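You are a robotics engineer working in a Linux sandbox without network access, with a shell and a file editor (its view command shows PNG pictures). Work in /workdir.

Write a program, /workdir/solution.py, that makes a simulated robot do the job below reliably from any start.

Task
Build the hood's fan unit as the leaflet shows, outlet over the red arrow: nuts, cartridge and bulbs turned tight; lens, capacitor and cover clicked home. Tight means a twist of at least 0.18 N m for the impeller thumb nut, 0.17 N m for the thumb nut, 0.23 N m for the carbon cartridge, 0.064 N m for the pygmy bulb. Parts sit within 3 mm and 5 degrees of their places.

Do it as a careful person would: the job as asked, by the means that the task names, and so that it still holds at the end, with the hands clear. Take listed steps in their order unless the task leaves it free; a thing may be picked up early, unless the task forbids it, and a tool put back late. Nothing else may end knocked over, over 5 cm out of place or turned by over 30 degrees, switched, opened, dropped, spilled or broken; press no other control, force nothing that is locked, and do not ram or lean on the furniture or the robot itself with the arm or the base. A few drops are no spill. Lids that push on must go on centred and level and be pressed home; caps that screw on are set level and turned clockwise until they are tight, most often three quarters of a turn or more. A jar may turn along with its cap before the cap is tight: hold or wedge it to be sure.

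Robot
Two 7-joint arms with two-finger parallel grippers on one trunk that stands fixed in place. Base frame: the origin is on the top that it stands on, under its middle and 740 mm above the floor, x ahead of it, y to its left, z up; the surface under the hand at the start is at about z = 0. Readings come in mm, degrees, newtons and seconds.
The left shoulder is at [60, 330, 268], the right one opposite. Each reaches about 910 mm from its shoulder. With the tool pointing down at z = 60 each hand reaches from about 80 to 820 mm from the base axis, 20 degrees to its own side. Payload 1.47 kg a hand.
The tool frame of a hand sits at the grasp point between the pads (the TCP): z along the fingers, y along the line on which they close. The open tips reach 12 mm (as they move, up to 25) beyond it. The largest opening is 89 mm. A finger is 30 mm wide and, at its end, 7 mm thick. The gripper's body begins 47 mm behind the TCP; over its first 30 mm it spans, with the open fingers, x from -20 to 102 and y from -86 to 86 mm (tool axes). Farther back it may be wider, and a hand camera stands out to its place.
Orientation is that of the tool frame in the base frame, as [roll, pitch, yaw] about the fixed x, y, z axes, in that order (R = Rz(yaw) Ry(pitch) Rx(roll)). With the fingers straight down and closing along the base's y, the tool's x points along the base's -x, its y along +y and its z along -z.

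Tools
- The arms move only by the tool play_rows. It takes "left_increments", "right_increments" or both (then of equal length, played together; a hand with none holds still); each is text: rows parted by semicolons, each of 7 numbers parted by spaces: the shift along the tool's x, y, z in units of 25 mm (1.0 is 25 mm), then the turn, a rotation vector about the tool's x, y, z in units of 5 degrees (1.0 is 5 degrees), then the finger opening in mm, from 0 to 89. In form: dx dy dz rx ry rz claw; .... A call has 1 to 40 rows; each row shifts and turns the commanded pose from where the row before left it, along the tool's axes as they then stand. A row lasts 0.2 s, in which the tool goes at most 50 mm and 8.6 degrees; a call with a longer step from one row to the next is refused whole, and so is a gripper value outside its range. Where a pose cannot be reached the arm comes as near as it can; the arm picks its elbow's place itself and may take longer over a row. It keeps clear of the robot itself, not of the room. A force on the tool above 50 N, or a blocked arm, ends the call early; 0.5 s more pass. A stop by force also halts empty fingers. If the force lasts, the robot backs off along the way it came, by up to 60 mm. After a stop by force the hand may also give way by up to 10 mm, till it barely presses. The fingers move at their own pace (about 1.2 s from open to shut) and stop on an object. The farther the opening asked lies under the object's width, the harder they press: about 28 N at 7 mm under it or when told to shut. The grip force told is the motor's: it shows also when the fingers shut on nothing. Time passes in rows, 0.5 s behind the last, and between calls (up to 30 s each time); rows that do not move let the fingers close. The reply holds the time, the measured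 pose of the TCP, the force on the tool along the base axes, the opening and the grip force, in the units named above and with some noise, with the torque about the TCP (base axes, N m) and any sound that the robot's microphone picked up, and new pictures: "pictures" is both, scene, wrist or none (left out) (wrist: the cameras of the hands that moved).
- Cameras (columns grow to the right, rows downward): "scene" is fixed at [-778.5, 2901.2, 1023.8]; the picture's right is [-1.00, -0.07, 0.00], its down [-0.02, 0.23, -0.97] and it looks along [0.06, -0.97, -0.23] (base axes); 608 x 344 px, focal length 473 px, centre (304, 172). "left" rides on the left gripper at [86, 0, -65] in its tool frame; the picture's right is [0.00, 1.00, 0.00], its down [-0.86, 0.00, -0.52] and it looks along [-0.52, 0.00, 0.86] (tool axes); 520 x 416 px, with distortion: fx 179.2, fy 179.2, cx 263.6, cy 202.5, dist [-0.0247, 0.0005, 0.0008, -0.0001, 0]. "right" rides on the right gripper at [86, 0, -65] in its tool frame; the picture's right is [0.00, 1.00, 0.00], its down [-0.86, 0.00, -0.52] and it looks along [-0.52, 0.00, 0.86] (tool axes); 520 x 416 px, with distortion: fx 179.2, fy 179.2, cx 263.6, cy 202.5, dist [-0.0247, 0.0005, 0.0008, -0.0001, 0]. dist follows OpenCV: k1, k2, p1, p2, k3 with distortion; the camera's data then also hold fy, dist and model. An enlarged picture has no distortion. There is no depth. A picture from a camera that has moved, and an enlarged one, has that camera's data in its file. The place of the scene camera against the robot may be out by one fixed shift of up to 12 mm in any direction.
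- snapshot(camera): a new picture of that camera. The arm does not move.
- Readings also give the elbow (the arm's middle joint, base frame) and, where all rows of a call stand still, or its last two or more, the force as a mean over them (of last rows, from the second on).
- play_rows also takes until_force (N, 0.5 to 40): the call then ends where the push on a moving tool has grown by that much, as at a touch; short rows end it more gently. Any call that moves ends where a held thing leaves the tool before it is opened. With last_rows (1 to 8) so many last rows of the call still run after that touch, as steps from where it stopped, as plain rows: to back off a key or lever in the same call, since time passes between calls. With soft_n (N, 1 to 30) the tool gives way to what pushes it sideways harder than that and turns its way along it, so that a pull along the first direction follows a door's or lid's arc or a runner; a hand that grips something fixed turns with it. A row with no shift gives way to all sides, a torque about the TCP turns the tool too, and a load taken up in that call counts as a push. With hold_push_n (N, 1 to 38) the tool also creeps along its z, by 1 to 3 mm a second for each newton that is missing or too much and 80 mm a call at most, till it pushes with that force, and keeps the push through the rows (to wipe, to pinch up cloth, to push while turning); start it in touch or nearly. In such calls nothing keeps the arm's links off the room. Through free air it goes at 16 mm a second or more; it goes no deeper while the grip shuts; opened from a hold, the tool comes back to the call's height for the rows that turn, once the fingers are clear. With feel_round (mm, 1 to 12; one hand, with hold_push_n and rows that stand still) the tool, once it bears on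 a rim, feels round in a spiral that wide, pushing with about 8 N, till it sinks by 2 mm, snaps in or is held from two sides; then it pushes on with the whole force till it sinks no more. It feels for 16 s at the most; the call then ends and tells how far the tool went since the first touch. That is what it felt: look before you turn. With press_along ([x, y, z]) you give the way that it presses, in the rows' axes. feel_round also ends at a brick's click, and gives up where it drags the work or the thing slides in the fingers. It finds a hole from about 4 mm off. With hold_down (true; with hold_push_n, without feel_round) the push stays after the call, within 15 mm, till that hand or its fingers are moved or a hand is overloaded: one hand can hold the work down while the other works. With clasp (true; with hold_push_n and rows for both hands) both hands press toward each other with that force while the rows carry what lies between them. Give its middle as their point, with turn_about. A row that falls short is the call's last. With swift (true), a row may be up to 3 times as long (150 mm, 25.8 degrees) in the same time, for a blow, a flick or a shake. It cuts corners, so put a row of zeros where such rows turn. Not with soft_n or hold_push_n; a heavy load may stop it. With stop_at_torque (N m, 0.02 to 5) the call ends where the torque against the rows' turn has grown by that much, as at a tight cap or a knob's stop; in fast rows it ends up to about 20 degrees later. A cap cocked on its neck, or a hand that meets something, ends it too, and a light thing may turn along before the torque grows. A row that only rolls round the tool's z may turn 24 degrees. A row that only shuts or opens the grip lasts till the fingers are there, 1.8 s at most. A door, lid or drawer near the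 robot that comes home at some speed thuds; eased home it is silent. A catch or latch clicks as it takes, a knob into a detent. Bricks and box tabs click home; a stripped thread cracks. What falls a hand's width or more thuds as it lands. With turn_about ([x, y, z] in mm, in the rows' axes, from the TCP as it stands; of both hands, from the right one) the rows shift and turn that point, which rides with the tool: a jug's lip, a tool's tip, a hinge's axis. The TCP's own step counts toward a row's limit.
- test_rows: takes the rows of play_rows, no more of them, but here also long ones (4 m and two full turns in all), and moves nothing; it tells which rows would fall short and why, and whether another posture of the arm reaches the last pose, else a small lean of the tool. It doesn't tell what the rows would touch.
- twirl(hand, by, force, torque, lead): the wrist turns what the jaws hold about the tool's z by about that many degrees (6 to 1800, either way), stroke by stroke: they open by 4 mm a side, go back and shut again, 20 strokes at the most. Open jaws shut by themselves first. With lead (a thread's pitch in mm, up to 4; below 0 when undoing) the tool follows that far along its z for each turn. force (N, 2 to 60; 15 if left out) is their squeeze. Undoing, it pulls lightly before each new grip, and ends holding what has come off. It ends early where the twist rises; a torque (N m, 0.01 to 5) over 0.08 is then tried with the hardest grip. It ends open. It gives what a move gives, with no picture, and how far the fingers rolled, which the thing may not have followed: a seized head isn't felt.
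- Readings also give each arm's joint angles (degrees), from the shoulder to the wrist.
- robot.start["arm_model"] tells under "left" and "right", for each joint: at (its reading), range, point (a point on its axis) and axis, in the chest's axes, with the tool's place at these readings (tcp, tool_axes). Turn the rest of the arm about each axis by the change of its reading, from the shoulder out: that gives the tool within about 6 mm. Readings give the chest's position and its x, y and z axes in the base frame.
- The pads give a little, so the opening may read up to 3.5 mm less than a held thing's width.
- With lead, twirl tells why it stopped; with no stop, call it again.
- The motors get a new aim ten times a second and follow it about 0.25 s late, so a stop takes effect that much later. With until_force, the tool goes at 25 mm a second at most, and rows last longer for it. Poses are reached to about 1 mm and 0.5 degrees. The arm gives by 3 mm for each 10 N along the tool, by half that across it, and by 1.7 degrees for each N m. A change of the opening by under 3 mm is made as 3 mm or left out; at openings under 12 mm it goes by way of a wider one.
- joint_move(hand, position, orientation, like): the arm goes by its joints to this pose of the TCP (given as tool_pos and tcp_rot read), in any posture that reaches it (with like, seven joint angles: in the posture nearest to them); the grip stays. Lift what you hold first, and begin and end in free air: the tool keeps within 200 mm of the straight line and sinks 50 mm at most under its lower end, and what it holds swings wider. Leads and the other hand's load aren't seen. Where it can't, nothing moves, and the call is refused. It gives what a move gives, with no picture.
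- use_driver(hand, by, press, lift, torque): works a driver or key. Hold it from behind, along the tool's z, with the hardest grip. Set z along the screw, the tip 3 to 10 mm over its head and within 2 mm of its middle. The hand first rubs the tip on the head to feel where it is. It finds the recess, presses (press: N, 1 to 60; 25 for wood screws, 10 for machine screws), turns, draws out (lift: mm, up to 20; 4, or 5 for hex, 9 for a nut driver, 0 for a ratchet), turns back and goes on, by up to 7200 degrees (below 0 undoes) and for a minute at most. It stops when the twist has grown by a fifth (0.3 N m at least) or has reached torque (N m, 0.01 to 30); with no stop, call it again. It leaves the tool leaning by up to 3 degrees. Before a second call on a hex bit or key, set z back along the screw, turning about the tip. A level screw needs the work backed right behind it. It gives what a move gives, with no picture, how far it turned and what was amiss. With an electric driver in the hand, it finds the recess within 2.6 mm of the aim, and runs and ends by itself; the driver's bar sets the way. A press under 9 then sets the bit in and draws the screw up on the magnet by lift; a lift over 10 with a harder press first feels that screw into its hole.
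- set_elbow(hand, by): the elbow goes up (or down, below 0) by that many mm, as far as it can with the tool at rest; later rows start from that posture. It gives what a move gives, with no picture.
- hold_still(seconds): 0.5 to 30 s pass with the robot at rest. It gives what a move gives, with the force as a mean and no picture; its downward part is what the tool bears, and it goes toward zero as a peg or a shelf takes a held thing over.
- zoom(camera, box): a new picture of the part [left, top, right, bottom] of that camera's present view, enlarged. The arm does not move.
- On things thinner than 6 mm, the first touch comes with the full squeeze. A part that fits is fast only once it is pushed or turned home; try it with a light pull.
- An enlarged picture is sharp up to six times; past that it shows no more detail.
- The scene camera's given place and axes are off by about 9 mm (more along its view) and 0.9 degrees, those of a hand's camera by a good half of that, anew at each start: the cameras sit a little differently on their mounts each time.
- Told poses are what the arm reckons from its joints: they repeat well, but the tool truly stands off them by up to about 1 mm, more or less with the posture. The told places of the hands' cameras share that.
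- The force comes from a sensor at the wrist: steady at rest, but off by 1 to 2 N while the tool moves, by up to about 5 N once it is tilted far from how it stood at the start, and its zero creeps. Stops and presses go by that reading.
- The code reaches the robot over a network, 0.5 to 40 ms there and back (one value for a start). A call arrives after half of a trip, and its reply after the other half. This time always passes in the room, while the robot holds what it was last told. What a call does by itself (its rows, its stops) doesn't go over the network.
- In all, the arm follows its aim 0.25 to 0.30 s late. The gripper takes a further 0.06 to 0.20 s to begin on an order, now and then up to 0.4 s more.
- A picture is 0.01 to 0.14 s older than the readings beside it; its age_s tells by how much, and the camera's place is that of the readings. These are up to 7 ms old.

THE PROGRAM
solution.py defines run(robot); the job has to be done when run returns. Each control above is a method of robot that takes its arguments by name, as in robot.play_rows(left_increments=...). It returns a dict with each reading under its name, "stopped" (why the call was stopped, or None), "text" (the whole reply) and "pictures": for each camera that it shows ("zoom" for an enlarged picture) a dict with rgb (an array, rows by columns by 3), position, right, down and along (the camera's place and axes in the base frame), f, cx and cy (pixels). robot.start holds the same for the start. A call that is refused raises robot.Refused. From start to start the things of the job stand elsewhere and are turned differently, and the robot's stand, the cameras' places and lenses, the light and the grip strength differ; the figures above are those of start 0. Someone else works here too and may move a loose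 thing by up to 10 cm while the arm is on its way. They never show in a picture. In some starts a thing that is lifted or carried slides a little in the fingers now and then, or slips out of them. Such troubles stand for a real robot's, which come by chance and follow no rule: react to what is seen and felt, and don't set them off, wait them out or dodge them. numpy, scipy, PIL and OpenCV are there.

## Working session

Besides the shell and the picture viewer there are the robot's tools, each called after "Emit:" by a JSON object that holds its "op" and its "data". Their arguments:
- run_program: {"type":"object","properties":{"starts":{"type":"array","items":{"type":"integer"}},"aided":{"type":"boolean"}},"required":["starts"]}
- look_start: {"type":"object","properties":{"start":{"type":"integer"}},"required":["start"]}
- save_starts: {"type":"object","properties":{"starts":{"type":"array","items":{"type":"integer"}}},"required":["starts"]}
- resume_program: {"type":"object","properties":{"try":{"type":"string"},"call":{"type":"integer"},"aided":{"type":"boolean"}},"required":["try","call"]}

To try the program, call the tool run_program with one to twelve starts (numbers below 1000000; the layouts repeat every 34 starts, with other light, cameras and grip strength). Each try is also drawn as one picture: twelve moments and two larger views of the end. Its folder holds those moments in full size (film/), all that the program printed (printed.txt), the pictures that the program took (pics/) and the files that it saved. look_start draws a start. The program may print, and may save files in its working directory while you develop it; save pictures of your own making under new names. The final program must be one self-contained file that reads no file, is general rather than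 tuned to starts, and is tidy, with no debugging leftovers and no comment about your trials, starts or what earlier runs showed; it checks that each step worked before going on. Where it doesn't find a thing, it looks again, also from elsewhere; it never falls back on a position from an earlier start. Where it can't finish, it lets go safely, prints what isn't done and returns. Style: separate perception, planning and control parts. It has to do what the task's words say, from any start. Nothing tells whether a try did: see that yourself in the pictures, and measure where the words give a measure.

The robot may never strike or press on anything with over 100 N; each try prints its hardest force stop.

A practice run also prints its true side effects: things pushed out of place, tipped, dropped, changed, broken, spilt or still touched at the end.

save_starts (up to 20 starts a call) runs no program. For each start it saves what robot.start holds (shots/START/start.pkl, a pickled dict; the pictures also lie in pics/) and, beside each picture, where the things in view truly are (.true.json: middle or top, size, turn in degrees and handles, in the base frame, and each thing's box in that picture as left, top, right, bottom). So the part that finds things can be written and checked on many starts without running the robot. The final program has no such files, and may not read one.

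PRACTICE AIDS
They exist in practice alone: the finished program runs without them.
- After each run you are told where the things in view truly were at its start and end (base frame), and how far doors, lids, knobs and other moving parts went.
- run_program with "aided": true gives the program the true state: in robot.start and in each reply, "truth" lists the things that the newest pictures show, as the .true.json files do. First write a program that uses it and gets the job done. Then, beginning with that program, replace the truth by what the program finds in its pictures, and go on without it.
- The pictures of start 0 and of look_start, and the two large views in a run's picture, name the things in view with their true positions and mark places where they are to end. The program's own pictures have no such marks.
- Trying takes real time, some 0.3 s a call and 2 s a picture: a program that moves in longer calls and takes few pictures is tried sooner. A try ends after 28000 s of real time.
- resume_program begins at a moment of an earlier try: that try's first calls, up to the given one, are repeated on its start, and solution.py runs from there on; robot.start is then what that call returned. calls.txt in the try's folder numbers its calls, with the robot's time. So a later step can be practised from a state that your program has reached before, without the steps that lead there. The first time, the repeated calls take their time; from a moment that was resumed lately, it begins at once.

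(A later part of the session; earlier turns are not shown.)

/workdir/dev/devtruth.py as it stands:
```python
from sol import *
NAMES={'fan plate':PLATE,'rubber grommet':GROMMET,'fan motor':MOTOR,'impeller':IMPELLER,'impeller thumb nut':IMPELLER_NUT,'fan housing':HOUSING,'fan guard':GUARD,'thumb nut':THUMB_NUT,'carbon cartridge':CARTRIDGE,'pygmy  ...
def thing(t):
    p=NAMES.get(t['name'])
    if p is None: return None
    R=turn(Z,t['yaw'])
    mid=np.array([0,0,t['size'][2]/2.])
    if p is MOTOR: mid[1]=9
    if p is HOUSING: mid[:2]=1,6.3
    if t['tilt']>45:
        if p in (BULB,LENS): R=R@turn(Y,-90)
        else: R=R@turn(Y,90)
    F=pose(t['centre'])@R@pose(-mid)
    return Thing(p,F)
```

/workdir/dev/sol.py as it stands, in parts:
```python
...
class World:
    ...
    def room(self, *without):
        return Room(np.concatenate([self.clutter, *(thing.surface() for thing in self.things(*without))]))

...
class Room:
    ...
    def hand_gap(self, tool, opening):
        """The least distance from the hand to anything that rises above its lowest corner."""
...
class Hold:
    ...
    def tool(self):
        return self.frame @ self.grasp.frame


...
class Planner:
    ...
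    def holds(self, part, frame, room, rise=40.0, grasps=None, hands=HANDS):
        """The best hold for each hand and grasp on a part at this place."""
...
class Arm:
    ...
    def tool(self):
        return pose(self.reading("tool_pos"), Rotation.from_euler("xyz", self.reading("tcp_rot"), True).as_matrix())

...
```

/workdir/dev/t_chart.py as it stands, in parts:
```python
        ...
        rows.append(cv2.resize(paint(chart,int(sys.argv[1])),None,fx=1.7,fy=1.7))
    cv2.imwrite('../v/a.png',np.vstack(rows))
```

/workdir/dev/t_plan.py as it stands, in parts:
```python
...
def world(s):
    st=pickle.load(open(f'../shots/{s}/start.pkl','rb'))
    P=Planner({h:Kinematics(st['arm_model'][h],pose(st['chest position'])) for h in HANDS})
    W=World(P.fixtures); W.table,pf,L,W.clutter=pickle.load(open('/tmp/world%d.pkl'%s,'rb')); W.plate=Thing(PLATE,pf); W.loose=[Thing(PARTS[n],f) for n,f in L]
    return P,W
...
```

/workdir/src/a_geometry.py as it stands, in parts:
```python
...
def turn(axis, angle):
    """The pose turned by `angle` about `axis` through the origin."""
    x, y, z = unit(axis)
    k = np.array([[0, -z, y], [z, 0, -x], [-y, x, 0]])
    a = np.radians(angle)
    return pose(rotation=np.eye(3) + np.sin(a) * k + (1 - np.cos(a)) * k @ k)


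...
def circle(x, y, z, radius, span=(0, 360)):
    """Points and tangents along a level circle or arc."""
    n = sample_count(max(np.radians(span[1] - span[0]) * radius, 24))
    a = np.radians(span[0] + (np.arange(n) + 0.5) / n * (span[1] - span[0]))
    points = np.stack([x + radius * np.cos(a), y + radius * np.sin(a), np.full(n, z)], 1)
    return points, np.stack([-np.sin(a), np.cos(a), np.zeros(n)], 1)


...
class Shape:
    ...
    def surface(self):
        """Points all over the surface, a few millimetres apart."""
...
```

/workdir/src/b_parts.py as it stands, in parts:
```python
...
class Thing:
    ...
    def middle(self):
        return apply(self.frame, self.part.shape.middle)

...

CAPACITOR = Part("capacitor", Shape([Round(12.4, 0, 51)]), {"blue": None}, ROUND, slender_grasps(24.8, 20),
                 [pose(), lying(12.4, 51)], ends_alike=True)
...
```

```bash
cd /workdir/dev; cat > t_a.py <<'E'
from t_plan import *
ims=[]
for s,name,at in ((0,'capacitor',(630,4)),(1,'bulb 1',(524,-196)),(10,'bulb 1',(559,47)),(17,'bulb 2',(527,359)),(23,'bulb 1',(473,256)),(24,'bulb 2',(510,-52))):
    P,W=world(s)
    for seat in STEPS:
        if seat.name==name: break
        goal=W.plate.frame@seat.frame
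        c=[t for t in W.loose if t.part is seat.part and np.linalg.norm(t.middle[:2]-at)>10]
        if c: W.loose.remove(c[0])
        W.mounted[seat]=seat.frame
    th=min(W.loose,key=lambda t:np.linalg.norm(t.middle[:2]-at)); room=W.room(th); goal=W.plate.frame@seat.frame
    H=P.holds(th.part,th.frame,room); G=P.holds(th.part,goal,room,seat.entry+15)
    print(s,name,'picks',[(k[0][0],th.part.grasps.index(k[1]),round(h.cost)) for k,h in H.items()],'goals',[(k[0][0],th.part.grasps.index(k[1]),round(h.cost)) for k,h in G.items()])
    print('   gaps',[round(max([room.hand_gap(th.frame@sp@g.frame,g.opening) for sp in th.part.symmetry if abs((th.frame@sp@g.frame)[2,1])<.12 and (th.frame@sp@g.frame)[2,2]<-.3],default=-99),1) for g in th.part.grasps])
    im=np.full((400,400,3),255,np.uint8)
    for pts,col in ((room.points,None),(th.surface(),(0,0,255))):
        for p in pts[np.argsort(pts[:,2])]:
            u,v=200-(p[1]-at[1])*1.6,200-(p[0]-at[0])*1.6
            if 0<u<400 and 0<v<400: cv2.circle(im,(int(u),int(v)),2,col or (200,int(max(0,200-p[2]*2)),0),-1)
    ims.append(im)
cv2.imwrite('../v/a.png',np.vstack([np.hstack(ims[:3]),np.hstack(ims[3:])]))
P,W=world(0); seat=STEPS[8]
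for s in STEPS[:8]: W.mounted[s]=s.frame; W.loose.remove([t for t in W.loose if t.part is s.part][0])
g=seat.part.grasps[0]; tool=W.plate.frame@seat.frame@g.frame; print([round(W.room().hand_gap(tool@turn(Z,a),g.width+SLACK),1) for a in range(0,360,20)])
E
OMP_NUM_THREADS=1 python t_a.py | sed 's/np.float64//g' | cut -c1-330; cat /tmp/pa.txt /tmp/pb.txt | grep -E "^(1[1-6]|29|3[0-3]) " | cut -c1-200
```

```text
0 capacitor picks [] goals [('l', 0, 0), ('r', 0, 0), ('l', 1, 0), ('r', 1, 0), ('l', 2, 1), ('r', 2, 1), ('l', 3, 1), ('r', 3, 1), ('l', 4, 1), ('r', 4, 1), ('l', 5, 2), ('r', 5, 2), ('l', 6, 1), ('r', 6, 1)]
   gaps [-99, -99, 0.0, (-32.0), 0.0, (-31.0), (-30.9), (-30.9), (-11.0), (-2.9)]
1 bulb 1 picks [] goals [('l', 0, 5), ('r', 0, 1), ('l', 1, 5), ('r', 1, 1), ('l', 2, 5), ('r', 2, 1), ('l', 3, 5), ('r', 3, 1), ('r', 4, 1), ('r', 5, 1), ('r', 6, 2), ('r', 7, 1)]
   gaps [-99, -99, 0.0, (-32.5), 0.0, (-32.6), (-20.6), (-20.6), (-13.6), (-6.7), (-4.6), (-13.6), (-13.6), (-0.7), (-4.9), (-7.1), (-2.7), (-13.6), (-11.4), (-1.4), (-7.6), (-7.1), (-2.5), (-13.1), (-10.7), (-2.1), (-10.9), (-7.1)]
10 bulb 1 picks [] goals [('l', 0, 0), ('r', 0, 0), ('l', 1, 0), ('r', 1, 0), ('l', 2, 1), ('r', 2, 1), ('l', 3, 1), ('r', 3, 1), ('l', 4, 1), ('r', 4, 1), ('l', 5, 1), ('r', 5, 1), ('l', 6, 1), ('r', 6, 1), ('l', 7, 2), ('r', 7, 2)]
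   gaps [-99, -99, 0.0, (-7.2), 0.0, (-6.3), (-5.9), (-5.9), (-6.8), (-6.8), (-5.3), (-5.3), (-5.0), (-5.0), (-11.1), (-11.1), (-6.2), (-6.2), (-4.4), (-4.4), (-11.4), (-11.4), (-7.4), (-7.4), (-5.1), (-5.1), (-10.6), (-10.6)]
17 bulb 2 picks [] goals [('l', 0, 0), ('r', 0, 0), ('l', 1, 0), ('r', 1, 0), ('l', 2, 1), ('r', 2, 1), ('l', 3, 1), ('r', 3, 1), ('l', 4, 1), ('r', 4, 1), ('l', 5, 1), ('r', 5, 1), ('l', 6, 1), ('r', 6, 1), ('l', 7, 1), ('r', 7, 2)]
   gaps [-99, -99, 0.0, (0.4), 0.0, (0.2), (-1.7), (-1.7), (-6.0), (-6.0), (-6.5), (-10.0), (-5.4), (-5.4), (-5.4), (-7.9), (-6.5), (-10.9), (-5.7), (-5.7), (-5.4), (-7.9), (-6.3), (-13.6), (-6.3), (-6.3), (-7.2), (-7.9)]
23 bulb 1 picks [] goals [('l', 0, 0), ('r', 0, 0), ('l', 1, 0), ('r', 1, 0), ('l', 2, 1), ('r', 2, 1), ('l', 3, 1), ('r', 3, 1), ('l', 4, 1), ('r', 4, 1), ('l', 5, 1), ('r', 5, 1), ('l', 6, 1), ('r', 6, 1), ('l', 7, 1), ('r', 7, 2)]
   gaps [-99, -99, 0.0, (-32.4), 0.0, (-32.1), (-19.1), (-19.1), (-13.5), (-5.3), (-10.2), (-10.0), (-13.4), (0.3), (-1.1), (-7.7), (-6.3), (-12.0), (-13.4), (-0.4), (-4.0), (-7.7), (-2.4), (-13.0), (-11.9), (-1.1), (-6.6), (-7.7)]
24 bulb 2 picks [] goals [('l', 0, 4), ('r', 0, 0), ('l', 1, 4), ('r', 1, 0), ('l', 2, 6), ('r', 2, 1), ('l', 3, 6), ('r', 3, 1), ('r', 4, 1), ('r', 5, 1), ('r', 6, 1), ('r', 7, 1)]
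   gaps [-99, -99, 0.0, (-32.2), 0.0, (-19.4), (-8.0), (-12.3), (-7.9), (-6.6), (-5.2), (-5.2), (-8.3), (-5.5), (-1.7), (-7.7), (-4.7), (-6.9), (-5.1), (-5.1), (-0.9), (-8.0), (-3.8), (-10.0), (-4.5), (-4.5), (0.1), (-8.0)]
[(-12.3), (-7.1), (-13.3), (10.0), (9.9), (7.4), (6.8), (9.2), (12.1), (14.1), (14.1), (13.7), (10.0), (9.9), (7.4), (6.8), (9.2), (10.8)]
11 64s bulb 1: NONE at [ 522. -208.   13.] | lens: r19 1,1 > r23 3,3
```

View /workdir/v/a.png

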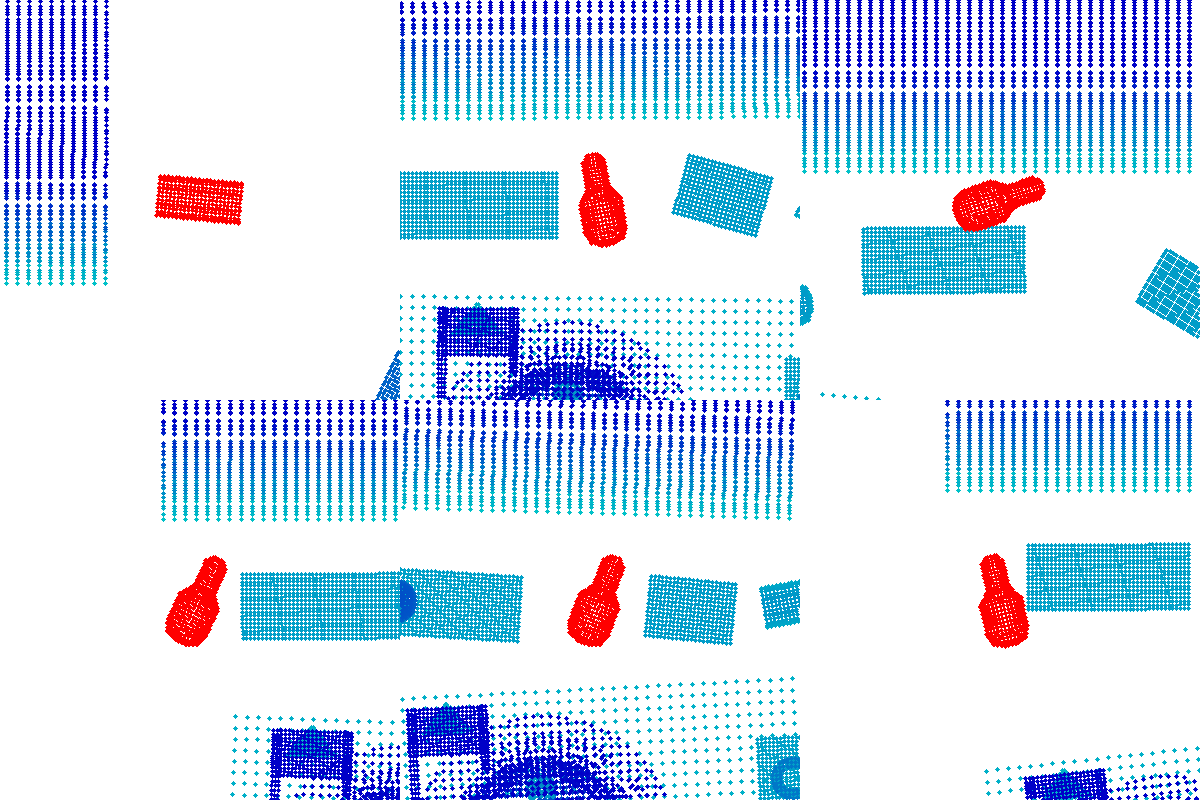

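```bash
cd /workdir && ls && ls src dev && wc -l src/*.py && cat /tmp/pa.txt /tmp/pb.txt | tail -80; ps aux | grep python | head
```

```text
dev
pics
runs
shots
solution.py
src
start0
v
dev:
__pycache__
build.py
cal0.pkl
cams.py
data.py
dbg.py
devtruth.py
ed.py
lib0.py
m2.py
m3.py
m_cal.py
m_parts.py
m_plate.py
met.py
mont.py
pr.sh
sh.py
sol.py
t_a.py
t_b.py
t_chart.py
t_col.py
t_cov.py
t_det.py
t_kin.py
t_over.py
t_plan.py
t_probe.py
t_sum.py
tab.py
tab.txt
truth.py

src:
a_geometry.py
b_parts.py
c_perception.py
d_kinematics.py
e_planning.py
f_control.py
h_job.py
  266 src/a_geometry.py
  262 src/b_parts.py
  448 src/c_perception.py
  100 src/d_kinematics.py
  268 src/e_planning.py
  180 src/f_control.py
  432 src/h_job.py
 1956 total
0 66s thumb nut 1: l1 2,4 > SWEEP 0 | capacitor: NONE at [630.   4.  12.] | lens: r20 1,1 > l16 3,3
1 61s bulb 1: NONE at [ 524. -196.   13.] | lens: r12 4,1 > r17 3,3
2 80s bulb 1: l8 5,1 > r3 1,1 | lens: r14 1,1 > r17 3,3
3 75s capacitor: l9 2,1 > r6 1,1 | lens: l14 1,1 > l17 3,3
4 79s cover: r3 2,1 > l9 1,1 | lens: r15 1,1 > r11 3,3
5 54s capacitor: l9 1,1 > l3 1,1
6 89s thumb nut 1: r3 11,3 | bulb 2: r11 4,4 > r3 1,1 | capacitor: r9 1,1 > l6 1,1 | lens: r14 1,1 > r17 3,3
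7 63s lens: r13 1,1 > l10 3,3
8 66s bulb 1: r11 4,4 > r5 1,1 | capacitor: l9 1,1 > l3 1,1
9 74s capacitor: r9 2,1 > l6 1,1 | lens: r15 1,1 > r11 3,3
10 93s bulb 1: NONE at [559.  47.  13.] | bulb 2: l8 1,1 > l6 1,1 | capacitor: r8 1,1 > r3 1,1 | lens: r12 2,1 > r23 3,3
11 64s bulb 1: NONE at [ 522. -208.   13.] | lens: r19 1,1 > r23 3,3
17 62s bulb 2: NONE at [527. 359.  13.] | lens: r18 1,1 > l11 3,3
18 62s lens: r19 1,1 > l11 3,3
19 78s bulb 1: l9 4,1 > l3 1,1 | lens: r21 1,1 > r10 3,3
20 78s capacitor: r9 2,1 > r6 1,1 | lens: r21 1,1 > r10 3,3
21 74s capacitor: l9 7,1 > r6 1,1 | lens: r14 1,1 > l17 3,3
22 75s capacitor: r8 1,1 > r6 1,1 | lens: r20 1,1 > r17 3,3
23 39s bulb 1: NONE at [473. 256.  13.]
24 58s bulb 2: NONE at [510. -52.  13.] | lens: r12 1,1 > r23 3,3
25 96s bulb 1: l11 4,4 > l3 1,1 | bulb 2: l12 4,4 > l3 1,1 | lens: r14 2,1 > r11 3,3
26 76s bulb 2: l11 4,4 > r3 1,1 | lens: r14 1,1 > l17 3,3
27 58s CAL right (np.float64(-60.0), np.float64(150.0)) | lens: l12 1,1 > l17 3,3
28 75s capacitor: r9 1,1 > r6 1,2 | lens: r26 1,1 > r17 3,3
agent     5348  0.0  0.0   4320  2688 ?        S    09:12   0:00 grep python
```

```bash
cd /workdir && cat src/a_*.py src/b_parts.py
```

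```text
import itertools
import math
from collections import Counter
from dataclasses import dataclass, field
from functools import cached_property, lru_cache

import cv2
import numpy as np
from scipy import ndimage
from scipy.spatial import ConvexHull, cKDTree
from scipy.spatial.transform import Rotation

# =============================================================================
# Geometry: poses (4 x 4 matrices; mm and degrees) and solids
# =============================================================================

X, Y, Z = np.eye(3)


def unit(v):
    v = np.asarray(v, float)
    return v / np.maximum(np.linalg.norm(v, axis=-1, keepdims=True), 1e-12)


def wrap(angle, period=360.0):
    return (angle + period / 2) % period - period / 2


def pose(position=(0, 0, 0), rotation=None):
    result = np.eye(4)
    result[:3, 3] = position
    if rotation is not None:
        result[:3, :3] = rotation
    return result


def shift(x=0.0, y=0.0, z=0.0):
    return pose((x, y, z))


def turn(axis, angle):
    """The pose turned by `angle` about `axis` through the origin."""
    x, y, z = unit(axis)
    k = np.array([[0, -z, y], [z, 0, -x], [-y, x, 0]])
    a = np.radians(angle)
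    return pose(rotation=np.eye(3) + np.sin(a) * k + (1 - np.cos(a)) * k @ k)


def twist(vector):
    """The pose for a shift (first three numbers) and a rotation vector (last three)."""
    result = turn(vector[3:], np.linalg.norm(vector[3:]))
    result[:3, 3] = vector[:3]
    return result


def rotation_vector(frame):
    return Rotation.from_matrix(frame[:3, :3]).as_rotvec(degrees=True)


def inverse(frame):
    return pose(-frame[:3, :3].T @ frame[:3, 3], frame[:3, :3].T)


def apply(frame, points):
    return np.asarray(points, float) @ frame[:3, :3].T + frame[:3, 3]


def heading(vector):
    return np.degrees(np.arctan2(vector[1], vector[0]))


def angle_between(a, b):
    return np.degrees(np.arccos(np.clip(unit(a) @ unit(b), -1, 1)))


def polar(radius, angle):
    return radius * np.cos(np.radians(angle)), radius * np.sin(np.radians(angle))


def sample_count(length):
    return int(np.clip(length / 1.5, 3, 90))


def line(a, b):
    """Points and tangents along a straight edge."""
    a, b = np.array(a, float), np.array(b, float)
    n = sample_count(np.linalg.norm(b - a))
    return a + (np.arange(n)[:, None] + 0.5) / n * (b - a), np.tile(unit(b - a), (n, 1))


def circle(x, y, z, radius, span=(0, 360)):
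    """Points and tangents along a level circle or arc."""
    n = sample_count(max(np.radians(span[1] - span[0]) * radius, 24))
    a = np.radians(span[0] + (np.arange(n) + 0.5) / n * (span[1] - span[0]))
    points = np.stack([x + radius * np.cos(a), y + radius * np.sin(a), np.full(n, z)], 1)
    return points, np.stack([-np.sin(a), np.cos(a), np.zeros(n)], 1)


def outline(corners):
    return [line(a, b) for a, b in zip(corners, [*corners[1:], corners[0]])]


def prism_distance(across, along):
    return np.hypot(np.maximum(across, 0), np.maximum(along, 0)) + np.minimum(np.maximum(across, along), 0)


class Round:
    """An upright cylinder, cone or tube, or a sector of one.

    `rims` names the rims that show as edges: top, bottom, and the same for the bore in capitals.
    """

    def __init__(self, radius, z0, z1, at=(0, 0), bore=0.0, top=None, span=(0, 360), rims="tbT"):
        self.radius, self.z0, self.z1, self.at = radius, z0, z1, np.array(at, float)
        self.bore, self.top, self.span, self.rims = bore, radius if top is None else top, span, rims

    def distance(self, points):
        dx, dy, z = points[..., 0] - self.at[0], points[..., 1] - self.at[1], points[..., 2]
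        r = np.hypot(dx, dy)
        slope = (self.top - self.radius) / (self.z1 - self.z0)
        across = (r - self.radius - slope * (np.clip(z, self.z0, self.z1) - self.z0)) / np.hypot(1, slope)
        if self.bore:
            across = np.maximum(across, self.bore - r)
        if self.span != (0, 360):
            off = np.abs(wrap(np.degrees(np.arctan2(dy, dx)) - np.mean(self.span))) - np.ptp(self.span) / 2
            across = np.maximum(across, r * np.sin(np.radians(np.clip(off, -90, 90))))
        return prism_distance(across, np.maximum(self.z0 - z, z - self.z1))

    def edges(self, eye):
        rims = {"t": (self.z1, self.top), "b": (self.z0, self.radius),
                "T": (self.z1, self.bore), "B": (self.z0, self.bore)}
        found = [circle(*self.at, *rims[key], self.span) for key in self.rims if rims[key][1]]
        slope = (self.top - self.radius) / (self.z1 - self.z0)
        ratio = (self.radius + slope * (eye[2] - self.z0)) / max(np.linalg.norm(eye[:2] - self.at), 1e-6)
        if abs(ratio) < 1 and self.z1 - self.z0 > 3.5:
            for side in (-1, 1):
                a = heading(eye[:2] - self.at) + side * np.degrees(np.arccos(ratio))
                if (a - self.span[0]) % 360 <= np.ptp(self.span):
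                    found.append(line([*(self.at + polar(self.radius, a)), self.z0],
                                      [*(self.at + polar(self.top, a)), self.z1]))
        return found

    def bounds(self):
        r = max(self.radius, self.top)
        return [*(self.at - r), self.z0], [*(self.at + r), self.z1]


class Scroll:
    """An upright wall whose outer radius changes evenly with the angle."""

    def __init__(self, span, radii, thickness, height):
        self.span, self.radii, self.thickness, self.height = span, radii, thickness, height

    def radius(self, angle):
        return np.interp(angle, self.span, self.radii)

    def distance(self, points):
        r, middle = np.hypot(points[..., 0], points[..., 1]), np.mean(self.span)
        off = wrap(np.degrees(np.arctan2(points[..., 1], points[..., 0])) - middle)
        across = np.abs(r - self.radius(middle + off) + self.thickness / 2) - self.thickness / 2
        beyond = r * np.sin(np.radians(np.clip(np.abs(off) - np.ptp(self.span) / 2, -90, 90)))
        return prism_distance(np.maximum(across, beyond), np.abs(points[..., 2] - self.height / 2) - self.height / 2)

    def edges(self, eye):
        angles, found = np.linspace(*self.span, 130), []
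        for inset, z in itertools.product((0, self.thickness), (0, self.height)):
            points = np.stack([*polar(self.radius(angles) - inset, angles), np.full(len(angles), z)], 1)
            found.append((points, unit(np.gradient(points, axis=0))))
        return found

    def bounds(self):
        r = max(self.radii)
        return [-r, -r, 0], [r, r, self.height]


class Block:
    """A box. `rims` names the edges that show: top, bottom and vertical."""

    def __init__(self, size, z0, z1, at=(0, 0), yaw=0.0, rims="tbv"):
        self.half = np.array([size[0], size[1], z1 - z0]) / 2
        self.frame = shift(*at, (z0 + z1) / 2) @ turn(Z, yaw)
        self.back, self.rims = inverse(self.frame), rims

    def distance(self, points):
        d = np.abs(apply(self.back, points)) - self.half
        return prism_distance(prism_distance(d[..., 0], d[..., 1]), d[..., 2])

    def corners(self, level):
        return apply(self.frame, np.array([[1, 1, level], [-1, 1, level], [-1, -1, level], [1, -1, level]]) * self.half)

    def edges(self, eye):
        top, bottom = self.corners(1), self.corners(-1)
        kinds = {"t": outline(top), "b": outline(bottom), "v": [line(a, b) for a, b in zip(top, bottom)]}
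        return [edge for key in self.rims for edge in kinds[key]]

    def bounds(self):
        corners = np.r_[self.corners(1), self.corners(-1)]
        return corners.min(0), corners.max(0)


class Hull:
    """The convex hull of some corners. Its distance errs on the near side."""

    def __init__(self, corners):
        self.corners = np.array(corners, float)
        self.planes = np.unique(ConvexHull(self.corners).equations.round(6), axis=0)

    def distance(self, points):
        return (self.planes[:, :3] @ points.T + self.planes[:, 3:]).max(0)

    def edges(self, eye):
        return []

    def bounds(self):
        return self.corners.min(0), self.corners.max(0)


class Shape:
    """A union of solids, with flat marks on it. A clear shape hides nothing."""

    def __init__(self, solids, marks=(), clear=False):
        self.solids, self.marks, self.clear = list(solids), list(marks), clear
        bounds = np.array([solid.bounds() for solid in self.solids])
        self.low, self.high = bounds[:, 0].min(0), bounds[:, 1].max(0)
        self.middle = (self.low + self.high) / 2
        self.reach = np.linalg.norm(self.high - self.low) / 2

    def distance(self, points):
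        return np.min([solid.distance(points) for solid in self.solids], axis=0)

    @cached_property
    def surface(self):
        """Points all over the surface, a few millimetres apart."""
        found = []
        for solid in self.solids:
            low, high = np.array(solid.bounds(), float)
            step = np.clip(np.sort(high - low)[1] / 30, 2.5, 7.0)
            axes = [np.linspace(a, b, int((b - a) / step) + 2) for a, b in zip(low, high)]
            grid = np.stack(np.meshgrid(*axes), -1).reshape(-1, 3)
            grid = grid[np.abs(solid.distance(grid)) < 0.55 * step]
            slope = np.stack([solid.distance(grid + 0.1 * e) - solid.distance(grid - 0.1 * e) for e in (X, Y, Z)], 1)
            found.append(grid - solid.distance(grid)[:, None] * unit(slope))
        points = np.concatenate(found)
        return points[self.distance(points) > -1.0]

    def edges(self, eye):
        found = [edge for solid in self.solids for edge in solid.edges(eye)] + self.marks
        return np.concatenate([e[0] for e in found]), np.concatenate([e[1] for e in found])

    def hides(self, points, eye, margin=-0.15):
        """Whether the shape, grown by `margin`, stands between each point and the eye."""
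        rays = unit(eye - points)
        nearest = np.einsum("ij,ij->i", self.middle - points, rays)
        miss = np.linalg.norm(points + rays * nearest[:, None] - self.middle, axis=1)
        along = np.maximum(nearest - self.reach - abs(margin), 0.5)
        end = np.minimum(nearest + self.reach + abs(margin), np.linalg.norm(eye - points, axis=1))
        hidden = np.zeros(len(points), bool)
        live = np.flatnonzero((miss < self.reach + abs(margin)) & (along < end))
        for step in range(60):
            if not len(live):
                break
            gap = self.distance(points[live] + rays[live] * along[live, None]) - margin
            hidden[live[gap < 0]] = True
            along[live] += np.maximum(gap, 0.5 + 0.05 * step)
            live = live[(gap >= 0) & (along[live] < end[live])]
        return hidden


# =============================================================================
# Models: the hand, the parts, and where the leaflet puts them
# =============================================================================

FULL_OPENING = 89.0
FINGER_HALF_WIDTH = 15.0
CAMERA = pose((86, 0, -65), np.array([[0, 1, 0], [-0.856, 0, -0.517], [-0.517, 0, 0.856]]).T)


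def finger_reach(opening):
    """How far the fingertips stand beyond the TCP."""
    return np.sqrt(55.0 ** 2 - (opening / 2 - 9) ** 2) - 29.5


@lru_cache(maxsize=None)
def hand_shape(opening):
    """The gripper and its camera in the tool frame."""
    def slab(half_width, profile):
        return Hull([(x, y, z) for x in (-half_width, half_width) for y, z in profile])

    def box(x, y, z):
        return Hull(list(itertools.product(x, y, z)))

    pad, tip = opening / 2, finger_reach(opening)
    knuckle, rise = 56 + 0.35 * opening, -36 - 0.36 * max(opening, 15)
    finger = [(pad, tip), (pad + 7, tip), (pad + 15, tip - 18), (pad + 15, tip - 43), (pad, tip - 43)]
    linkage = [(pad + 2, tip - 41), (pad + 16, tip - 41), (knuckle, rise), (knuckle, rise - 14), (52, -88), (10, -52)]
    solids = [slab(half_width, [(side * y, z) for y, z in profile])
              for side in (-1, 1) for half_width, profile in ((FINGER_HALF_WIDTH, finger), (13, linkage))]
    solids.append(Hull([(a * x, b * 52, z) for a in (-1, 1) for b in (-1, 1) for x, z in ((23, -47), (38, -157))]))
    solids.append(Hull([(*polar(46, a), z) for a in range(0, 360, 45) for z in (-157, -215)]))
    solids.append(box((-57, -25), (-18, 18), (-122, -82)))
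    camera = [box((74, 111), (-14, 14), (-99, -61)), box((30, 100), (-8, 8), (-132, -94))]
    return Shape(solids + camera), Shape(solids)


@dataclass(eq=False)
class Grasp:
    frame: np.ndarray   # the tool in the part's frame
    width: float        # of the part between the pads
    opening: float      # of the fingers on the way there
    cost: float = 0.0


def pinch(frame, width, low, pitch=0.0, x=0.0, play=16.0, cost=0.0):
    """Two grasps, with the camera either way, that close along the y axis of `frame`.

    The hand comes down that frame's z axis, leaning by `pitch` toward its x axis. The fingertips
    end with their middle at `x` and their lowest corner at the height `low`.
    """
    tips = shift(x, 0, low + FINGER_HALF_WIDTH * abs(np.sin(np.radians(pitch))))
    tool = frame @ tips @ turn(Y, pitch) @ shift(z=finger_reach(width)) @ turn(Y, 180)
    return [Grasp(tool @ turn(Z, flip), width, min(width + play, FULL_OPENING), cost) for flip in (0, 180)]


def squat_grasps(width, low):
    """Grasps on an upright round part: from straight above or, at a cost, leaning."""
    return [grasp for pitch, x in ((0, 0), (15, -6), (30, -7))
            for grasp in pinch(pose(), width, low, pitch, x, cost=pitch / 5)]


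def slender_grasps(width, low):
    """Grasps on a round part that may stand or lie."""
    grasps = pinch(pose(), width, low + 7)
    for pitch in (30, 45, 60, 90):
        x = FINGER_HALF_WIDTH * np.cos(np.radians(pitch)) - width / 2 + 2
        grasps += pinch(pose(), width, low, pitch, x, play=20, cost=1.0)
    return grasps


def spins(count):
    return [turn(Z, 360 * i / count) for i in range(count)]


@dataclass(eq=False)
class Part:
    name: str
    shape: Shape
    colours: dict = field(default_factory=dict)                # its main colour, and the solids that show others
    symmetry: list = field(default_factory=lambda: spins(1))   # poses that leave the part as it is
    grasps: list = field(default_factory=list)
    rests: list = field(default_factory=lambda: [pose()])      # how it can stand or lie on the table
    squeeze: float = 9.0                                       # how far under its width the fingers aim
    ends_alike: bool = False                                   # whether its outline leaves open which end is up


@dataclass(eq=False)
class Thing:
    """A part at a place in the base frame."""
    part: Part
    frame: np.ndarray

    @property
    def middle(self):
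        return apply(self.frame, self.part.shape.middle)

    def surface(self):
        return apply(self.frame, self.part.shape.surface)

    def hides(self, points, eye, margin):
        back = inverse(self.frame)
        return self.part.shape.hides(apply(back, points), apply(back, eye), margin)


def lying(radius, length):
    return shift(-length / 2, 0, radius) @ turn(Y, 90)


ROUND = spins(24)
PLATE_TOP = 12.0
FAN = np.array([-45.0, 28.0])
STUDS = [FAN + polar(36, angle) for angle in (90, 210, 330)]
RODS = [FAN + (side * 89, 0) for side in (-1, 1)]
LAMP, TERMINAL, CLIP = np.array([112.0, 28.0]), np.array([-90.0, -90.0]), np.array([30.0, -90.0])
SOCKETS = [LAMP + (0, side * 35) for side in (-1, 1)]
ARROW = [(-117, 102.5, PLATE_TOP), (-87, 102.5, PLATE_TOP), (-102, 121, PLATE_TOP)]

PLATE = Part("plate", Shape(
    [Block((300, 250), 4, PLATE_TOP, rims="t"), Block((41, 121), PLATE_TOP, 20, LAMP, rims="tv"),
     Block((45, 29), PLATE_TOP, 23.3, TERMINAL, rims="tv"), Round(16.7, PLATE_TOP, 26, CLIP, bore=13),
     Hull([*ARROW, *(ARROW - 6 * Z)]),
     *[Round(3, PLATE_TOP, 32, at, rims="b") for at in STUDS],
     *[Round(2.9, PLATE_TOP, 120, at, rims="b") for at in RODS],
     *[Round(12.4, 20, 40, at, bore=7.5) for at in SOCKETS]],
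    [*[circle(*(TERMINAL + (x, y)), 24.5, 2.85) for x in (-13, 0, 13) for y in (-7, 7)],
     *outline(ARROW)]),
    {"pale": None, "dark": 3, "red": 4})

GROMMET = Part("grommet", Shape([Round(8.9, 0, 9, bore=3.5)]), {"orange": None}, ROUND, squat_grasps(17.8, 1.8),
               squeeze=4.0)

MOTOR = Part("motor", Shape(
    [Round(26.1, 0, 36.6, rims="b"), Round(9, 36.6, 39.4), Round(3, 39.4, 60, rims="b"),
     *[Round(8.75, 0, 2.8, polar(36, angle), bore=3.58, rims="tT") for angle in (90, 210, 330)]],
    [circle(0, 0, 8.4, 26.2), circle(0, 0, 28.6, 26.2)]),
    {"pale": None}, spins(3),
    [grasp for angle in range(0, 60, 15) for pitch in (0, -20, 20)
     for grasp in pinch(turn(Z, angle), 52.2, 13.5, pitch, cost=abs(pitch) / 8)])

IMPELLER = Part("impeller", Shape(
    [Round(55, 33.5, 36, bore=43.8), Round(54, 0, 3.5, rims="b"), Round(53, 3.5, 33.5, bore=45, rims=""),
     Round(10.55, 3.5, 8.35, bore=3.5)]),
    {"grey": None}, ROUND,
    [grasp for pitch in (0, -20, 20)
     for grasp in pinch(shift(y=48.2), 13.6, 12, pitch, play=14, cost=abs(pitch) / 8)])

IMPELLER_NUT = Part("impeller nut", Shape([Round(7.8, 0, 16.2, rims="b"), Round(12.7, 16.2, 27.1)]),
                    {"red": None}, ROUND, squat_grasps(25.2, 13))

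VOLUTE = Scroll((-180, 122), (80.9, 66.85), 4, 90)
HOUSING = Part("housing", Shape(
    [VOLUTE, Block((4, 89.5), 0, 90, (-78.9, 44.75), rims="tb"), Block((4, 38.5), 0, 90, (-34.2, 70.25)),
     Block((48.7, 28.1), 87, 90, (-56.55, 75.45), rims="t"),
     *[Round(8.65, 0, 90, (side * 89, 0), bore=3.6) for side in (-1, 1)]]),
    {"dark": None},
    grasps=[grasp for pitch in (0, -20, 20) for wall, low, cost in (
        (shift(-78.9, 38) @ turn(Z, 90), 62, 0), (turn(Z, -237) @ shift(y=VOLUTE.radius(-150) - 2.7), 73, 4),
        (turn(Z, -197) @ shift(y=VOLUTE.radius(-110) - 2.7), 75, 4))
        for grasp in pinch(wall, 4.5, low, pitch, play=11, cost=cost + abs(pitch) / 8)])

GUARD = Part("guard", Shape(
    [Round(81.8, 0, 4.1, rims="t"), Round(11.9, 0, 21, rims="t"),
     *[Round(10.9, 0, 4.1, (side * 89, 0), bore=4.05, rims="tT") for side in (-1, 1)]], [circle(0, 0, 4.1, 51.8)]),
    {"dark": None}, spins(2),
    [grasp for angle in range(0, 180, 15) for grasp in pinch(turn(Z, angle), 23.8, 6.5)[:1]])

THUMB_NUT = Part("thumb nut", Shape([Round(12.5, 5.3, 16.8, bore=3.2), Round(7.5, 0, 5.3, rims="")]),
                 {"yellow": None}, ROUND, squat_grasps(25, 2.8))

CARTRIDGE = Part("cartridge", Shape(
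    [Round(60.1, 0, 22.1), Block((55.7, 12.1), 22.1, 39.5, rims="tv")], [circle(0, 0, 22.1, 55.7)]),
    {"dark": None, "blue": 1}, spins(2), pinch(pose(), 12.1, 24.5)[:1])


def bulb_cap_grasps():
    """For a bulb that lies with no room beside its glass."""
    return [grasp for z in (1, -4, -9) for pitch in (0, -20, 20)
            for grasp in pinch(shift(z=z + 4) @ turn(Y, 90), 13.6, -10, pitch, play=11, cost=4.0 - z / 3)]


BULB = Part("bulb", Shape(
    [Round(6.8, 4, 21.7, rims=""), Round(3, 0, 4, top=6.8, rims=""), Round(7.5, 21.7, 29.6, top=13, rims="b"),
     Round(13, 29.6, 47, rims=""), Round(13, 47, 54.2, top=10.3, rims="t"), Round(10.3, 54.2, 57, top=3, rims="")]),
    {"pale": None}, ROUND, slender_grasps(26, 23) + bulb_cap_grasps(), [lying(13, 57)])

NESTS = [shift(x, 0, 4) for x in (-28, 28)]   # where bulbs stand in their holder
HOLDER = Part("bulb holder", Shape([Block((100, 40), 0, 20)], [circle(nest[0, 3], 0, 20, 7.85) for nest in NESTS]),
              {"beige": None}, spins(2))

CAPACITOR = Part("capacitor", Shape([Round(12.4, 0, 51)]), {"blue": None}, ROUND, slender_grasps(24.8, 20),
                 [pose(), lying(12.4, 51)], ends_alike=True)

COVER = Part("cover", Shape([Block((53.1, 37.2), 0, 21.5)]), {"yellow": None}, spins(2),
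             [grasp for angle, width in ((0, 37.2), (90, 53.1)) for pitch in (0, 15, 30)
              for grasp in pinch(turn(Z, angle), width, 3, pitch, cost=pitch / 15)])


def lens_grasps():
    """Across its width from the closed side, or across its height by a corner."""
    grasps = [grasp for x in (0, 20, 40) for grasp in pinch(turn(Z, 90), 50, 48, 0, x, cost=x / 15)]
    flanks = [shift(z=38) @ turn(Y, side * 90) @ turn(Z, 90) for side in (-1, 1)]
    for flank in flanks:
        grasps += pinch(flank, 76, 0, cost=1.0)
    for pitch in (30, 45, 60):
        grasps += pinch(turn(Z, 90), 50, 39, pitch, 44, cost=3.0)
        for flank in flanks:
            grasps += pinch(flank, 76, -6, pitch, 47, cost=1.0)
    return grasps


LENS = Part("lens", Shape([Block((50, 130), 0, 76)], clear=True), {"pale": None}, spins(2), lens_grasps(),
            [pose(), shift(-38, 0, 25) @ turn(Y, 90), shift(0, 38, 65) @ turn(X, 90)], ends_alike=True)

BOARD = [(-210, -96, 3), (210, -96, 3), (210, 70, 265), (-210, 70, 265)]
LEAFLET = Part("leaflet", Shape([Hull([*BOARD, *(BOARD + 10 * Y)])], outline(BOARD)), {"pale": None})
BURNER = Part("burner crown", Shape([Round(30, 0, 14)]), {"yellow": None}, ROUND)   # not to be taken for the cover


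@dataclass(frozen=True)
class Thread:
    twist: float   # N m that make it tight
    pitch: float
    pace: float    # degrees a row while it runs free
    snug: float    # N m at which it no longer does
    step: float    # degrees at a time from there on


@dataclass(eq=False)
class Seat:
    """Where a part belongs on the plate."""
    name: str
    part: Part
    frame: np.ndarray      # in the plate's frame
    entry: float           # how far above it the part first meets its guide
    gap: float = 0.0       # how far above it the part comes to rest until it is turned or pressed
    thread: Thread = None
    clicks: bool = False


STEPS = [
    *[Seat(f"grommet {i + 1}", GROMMET, shift(*at, PLATE_TOP), 20) for i, at in enumerate(STUDS)],
    Seat("motor", MOTOR, shift(*FAN, 21), 11),
    Seat("impeller", IMPELLER, shift(*FAN, 60.3), 21),
    Seat("impeller nut", IMPELLER_NUT, shift(*FAN, 68.6), 13, 6.0, Thread(0.18, 1.0, 23.5, 0.11, 5.0)),
    Seat("housing", HOUSING, shift(*FAN, PLATE_TOP), 108),
    Seat("guard", GUARD, shift(*FAN, 102), 18),
    *[Seat(f"thumb nut {i + 1}", THUMB_NUT, shift(*at, 106), 14, 6.0, Thread(0.17, 1.0, 23.5, 0.11, 5.0))
      for i, at in enumerate(RODS)],
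    Seat("cartridge", CARTRIDGE, shift(*FAN, 106), 18, 3.5, Thread(0.23, 3.0, 4.0, 0.13, 1.5)),
    *[Seat(f"bulb {i + 1}", BULB, shift(*at, 22.5), 17.5, 6.0, Thread(0.064, 2.8, 8.0, 0.07, 3.0))
      for i, at in enumerate(SOCKETS)],
    Seat("cover", COVER, shift(*TERMINAL, PLATE_TOP), 13, 4.0, clicks=True),
    Seat("capacitor", CAPACITOR, shift(*CLIP, PLATE_TOP), 14, 4.0, clicks=True),
    Seat("lens", LENS, shift(*LAMP, PLATE_TOP), 66, 4.0, clicks=True),
]

# What stands on the table at the start. Each group is sought in what those before it leave unexplained.
STOCK = [{LEAFLET: 1, HOUSING: 1, GUARD: 1, CARTRIDGE: 1, IMPELLER: 1},
         {MOTOR: 1, LENS: 1, HOLDER: 1, BURNER: 1, COVER: 1, CAPACITOR: 1},
         {BULB: 2, IMPELLER_NUT: 1, THUMB_NUT: 2, GROMMET: 3}]
```

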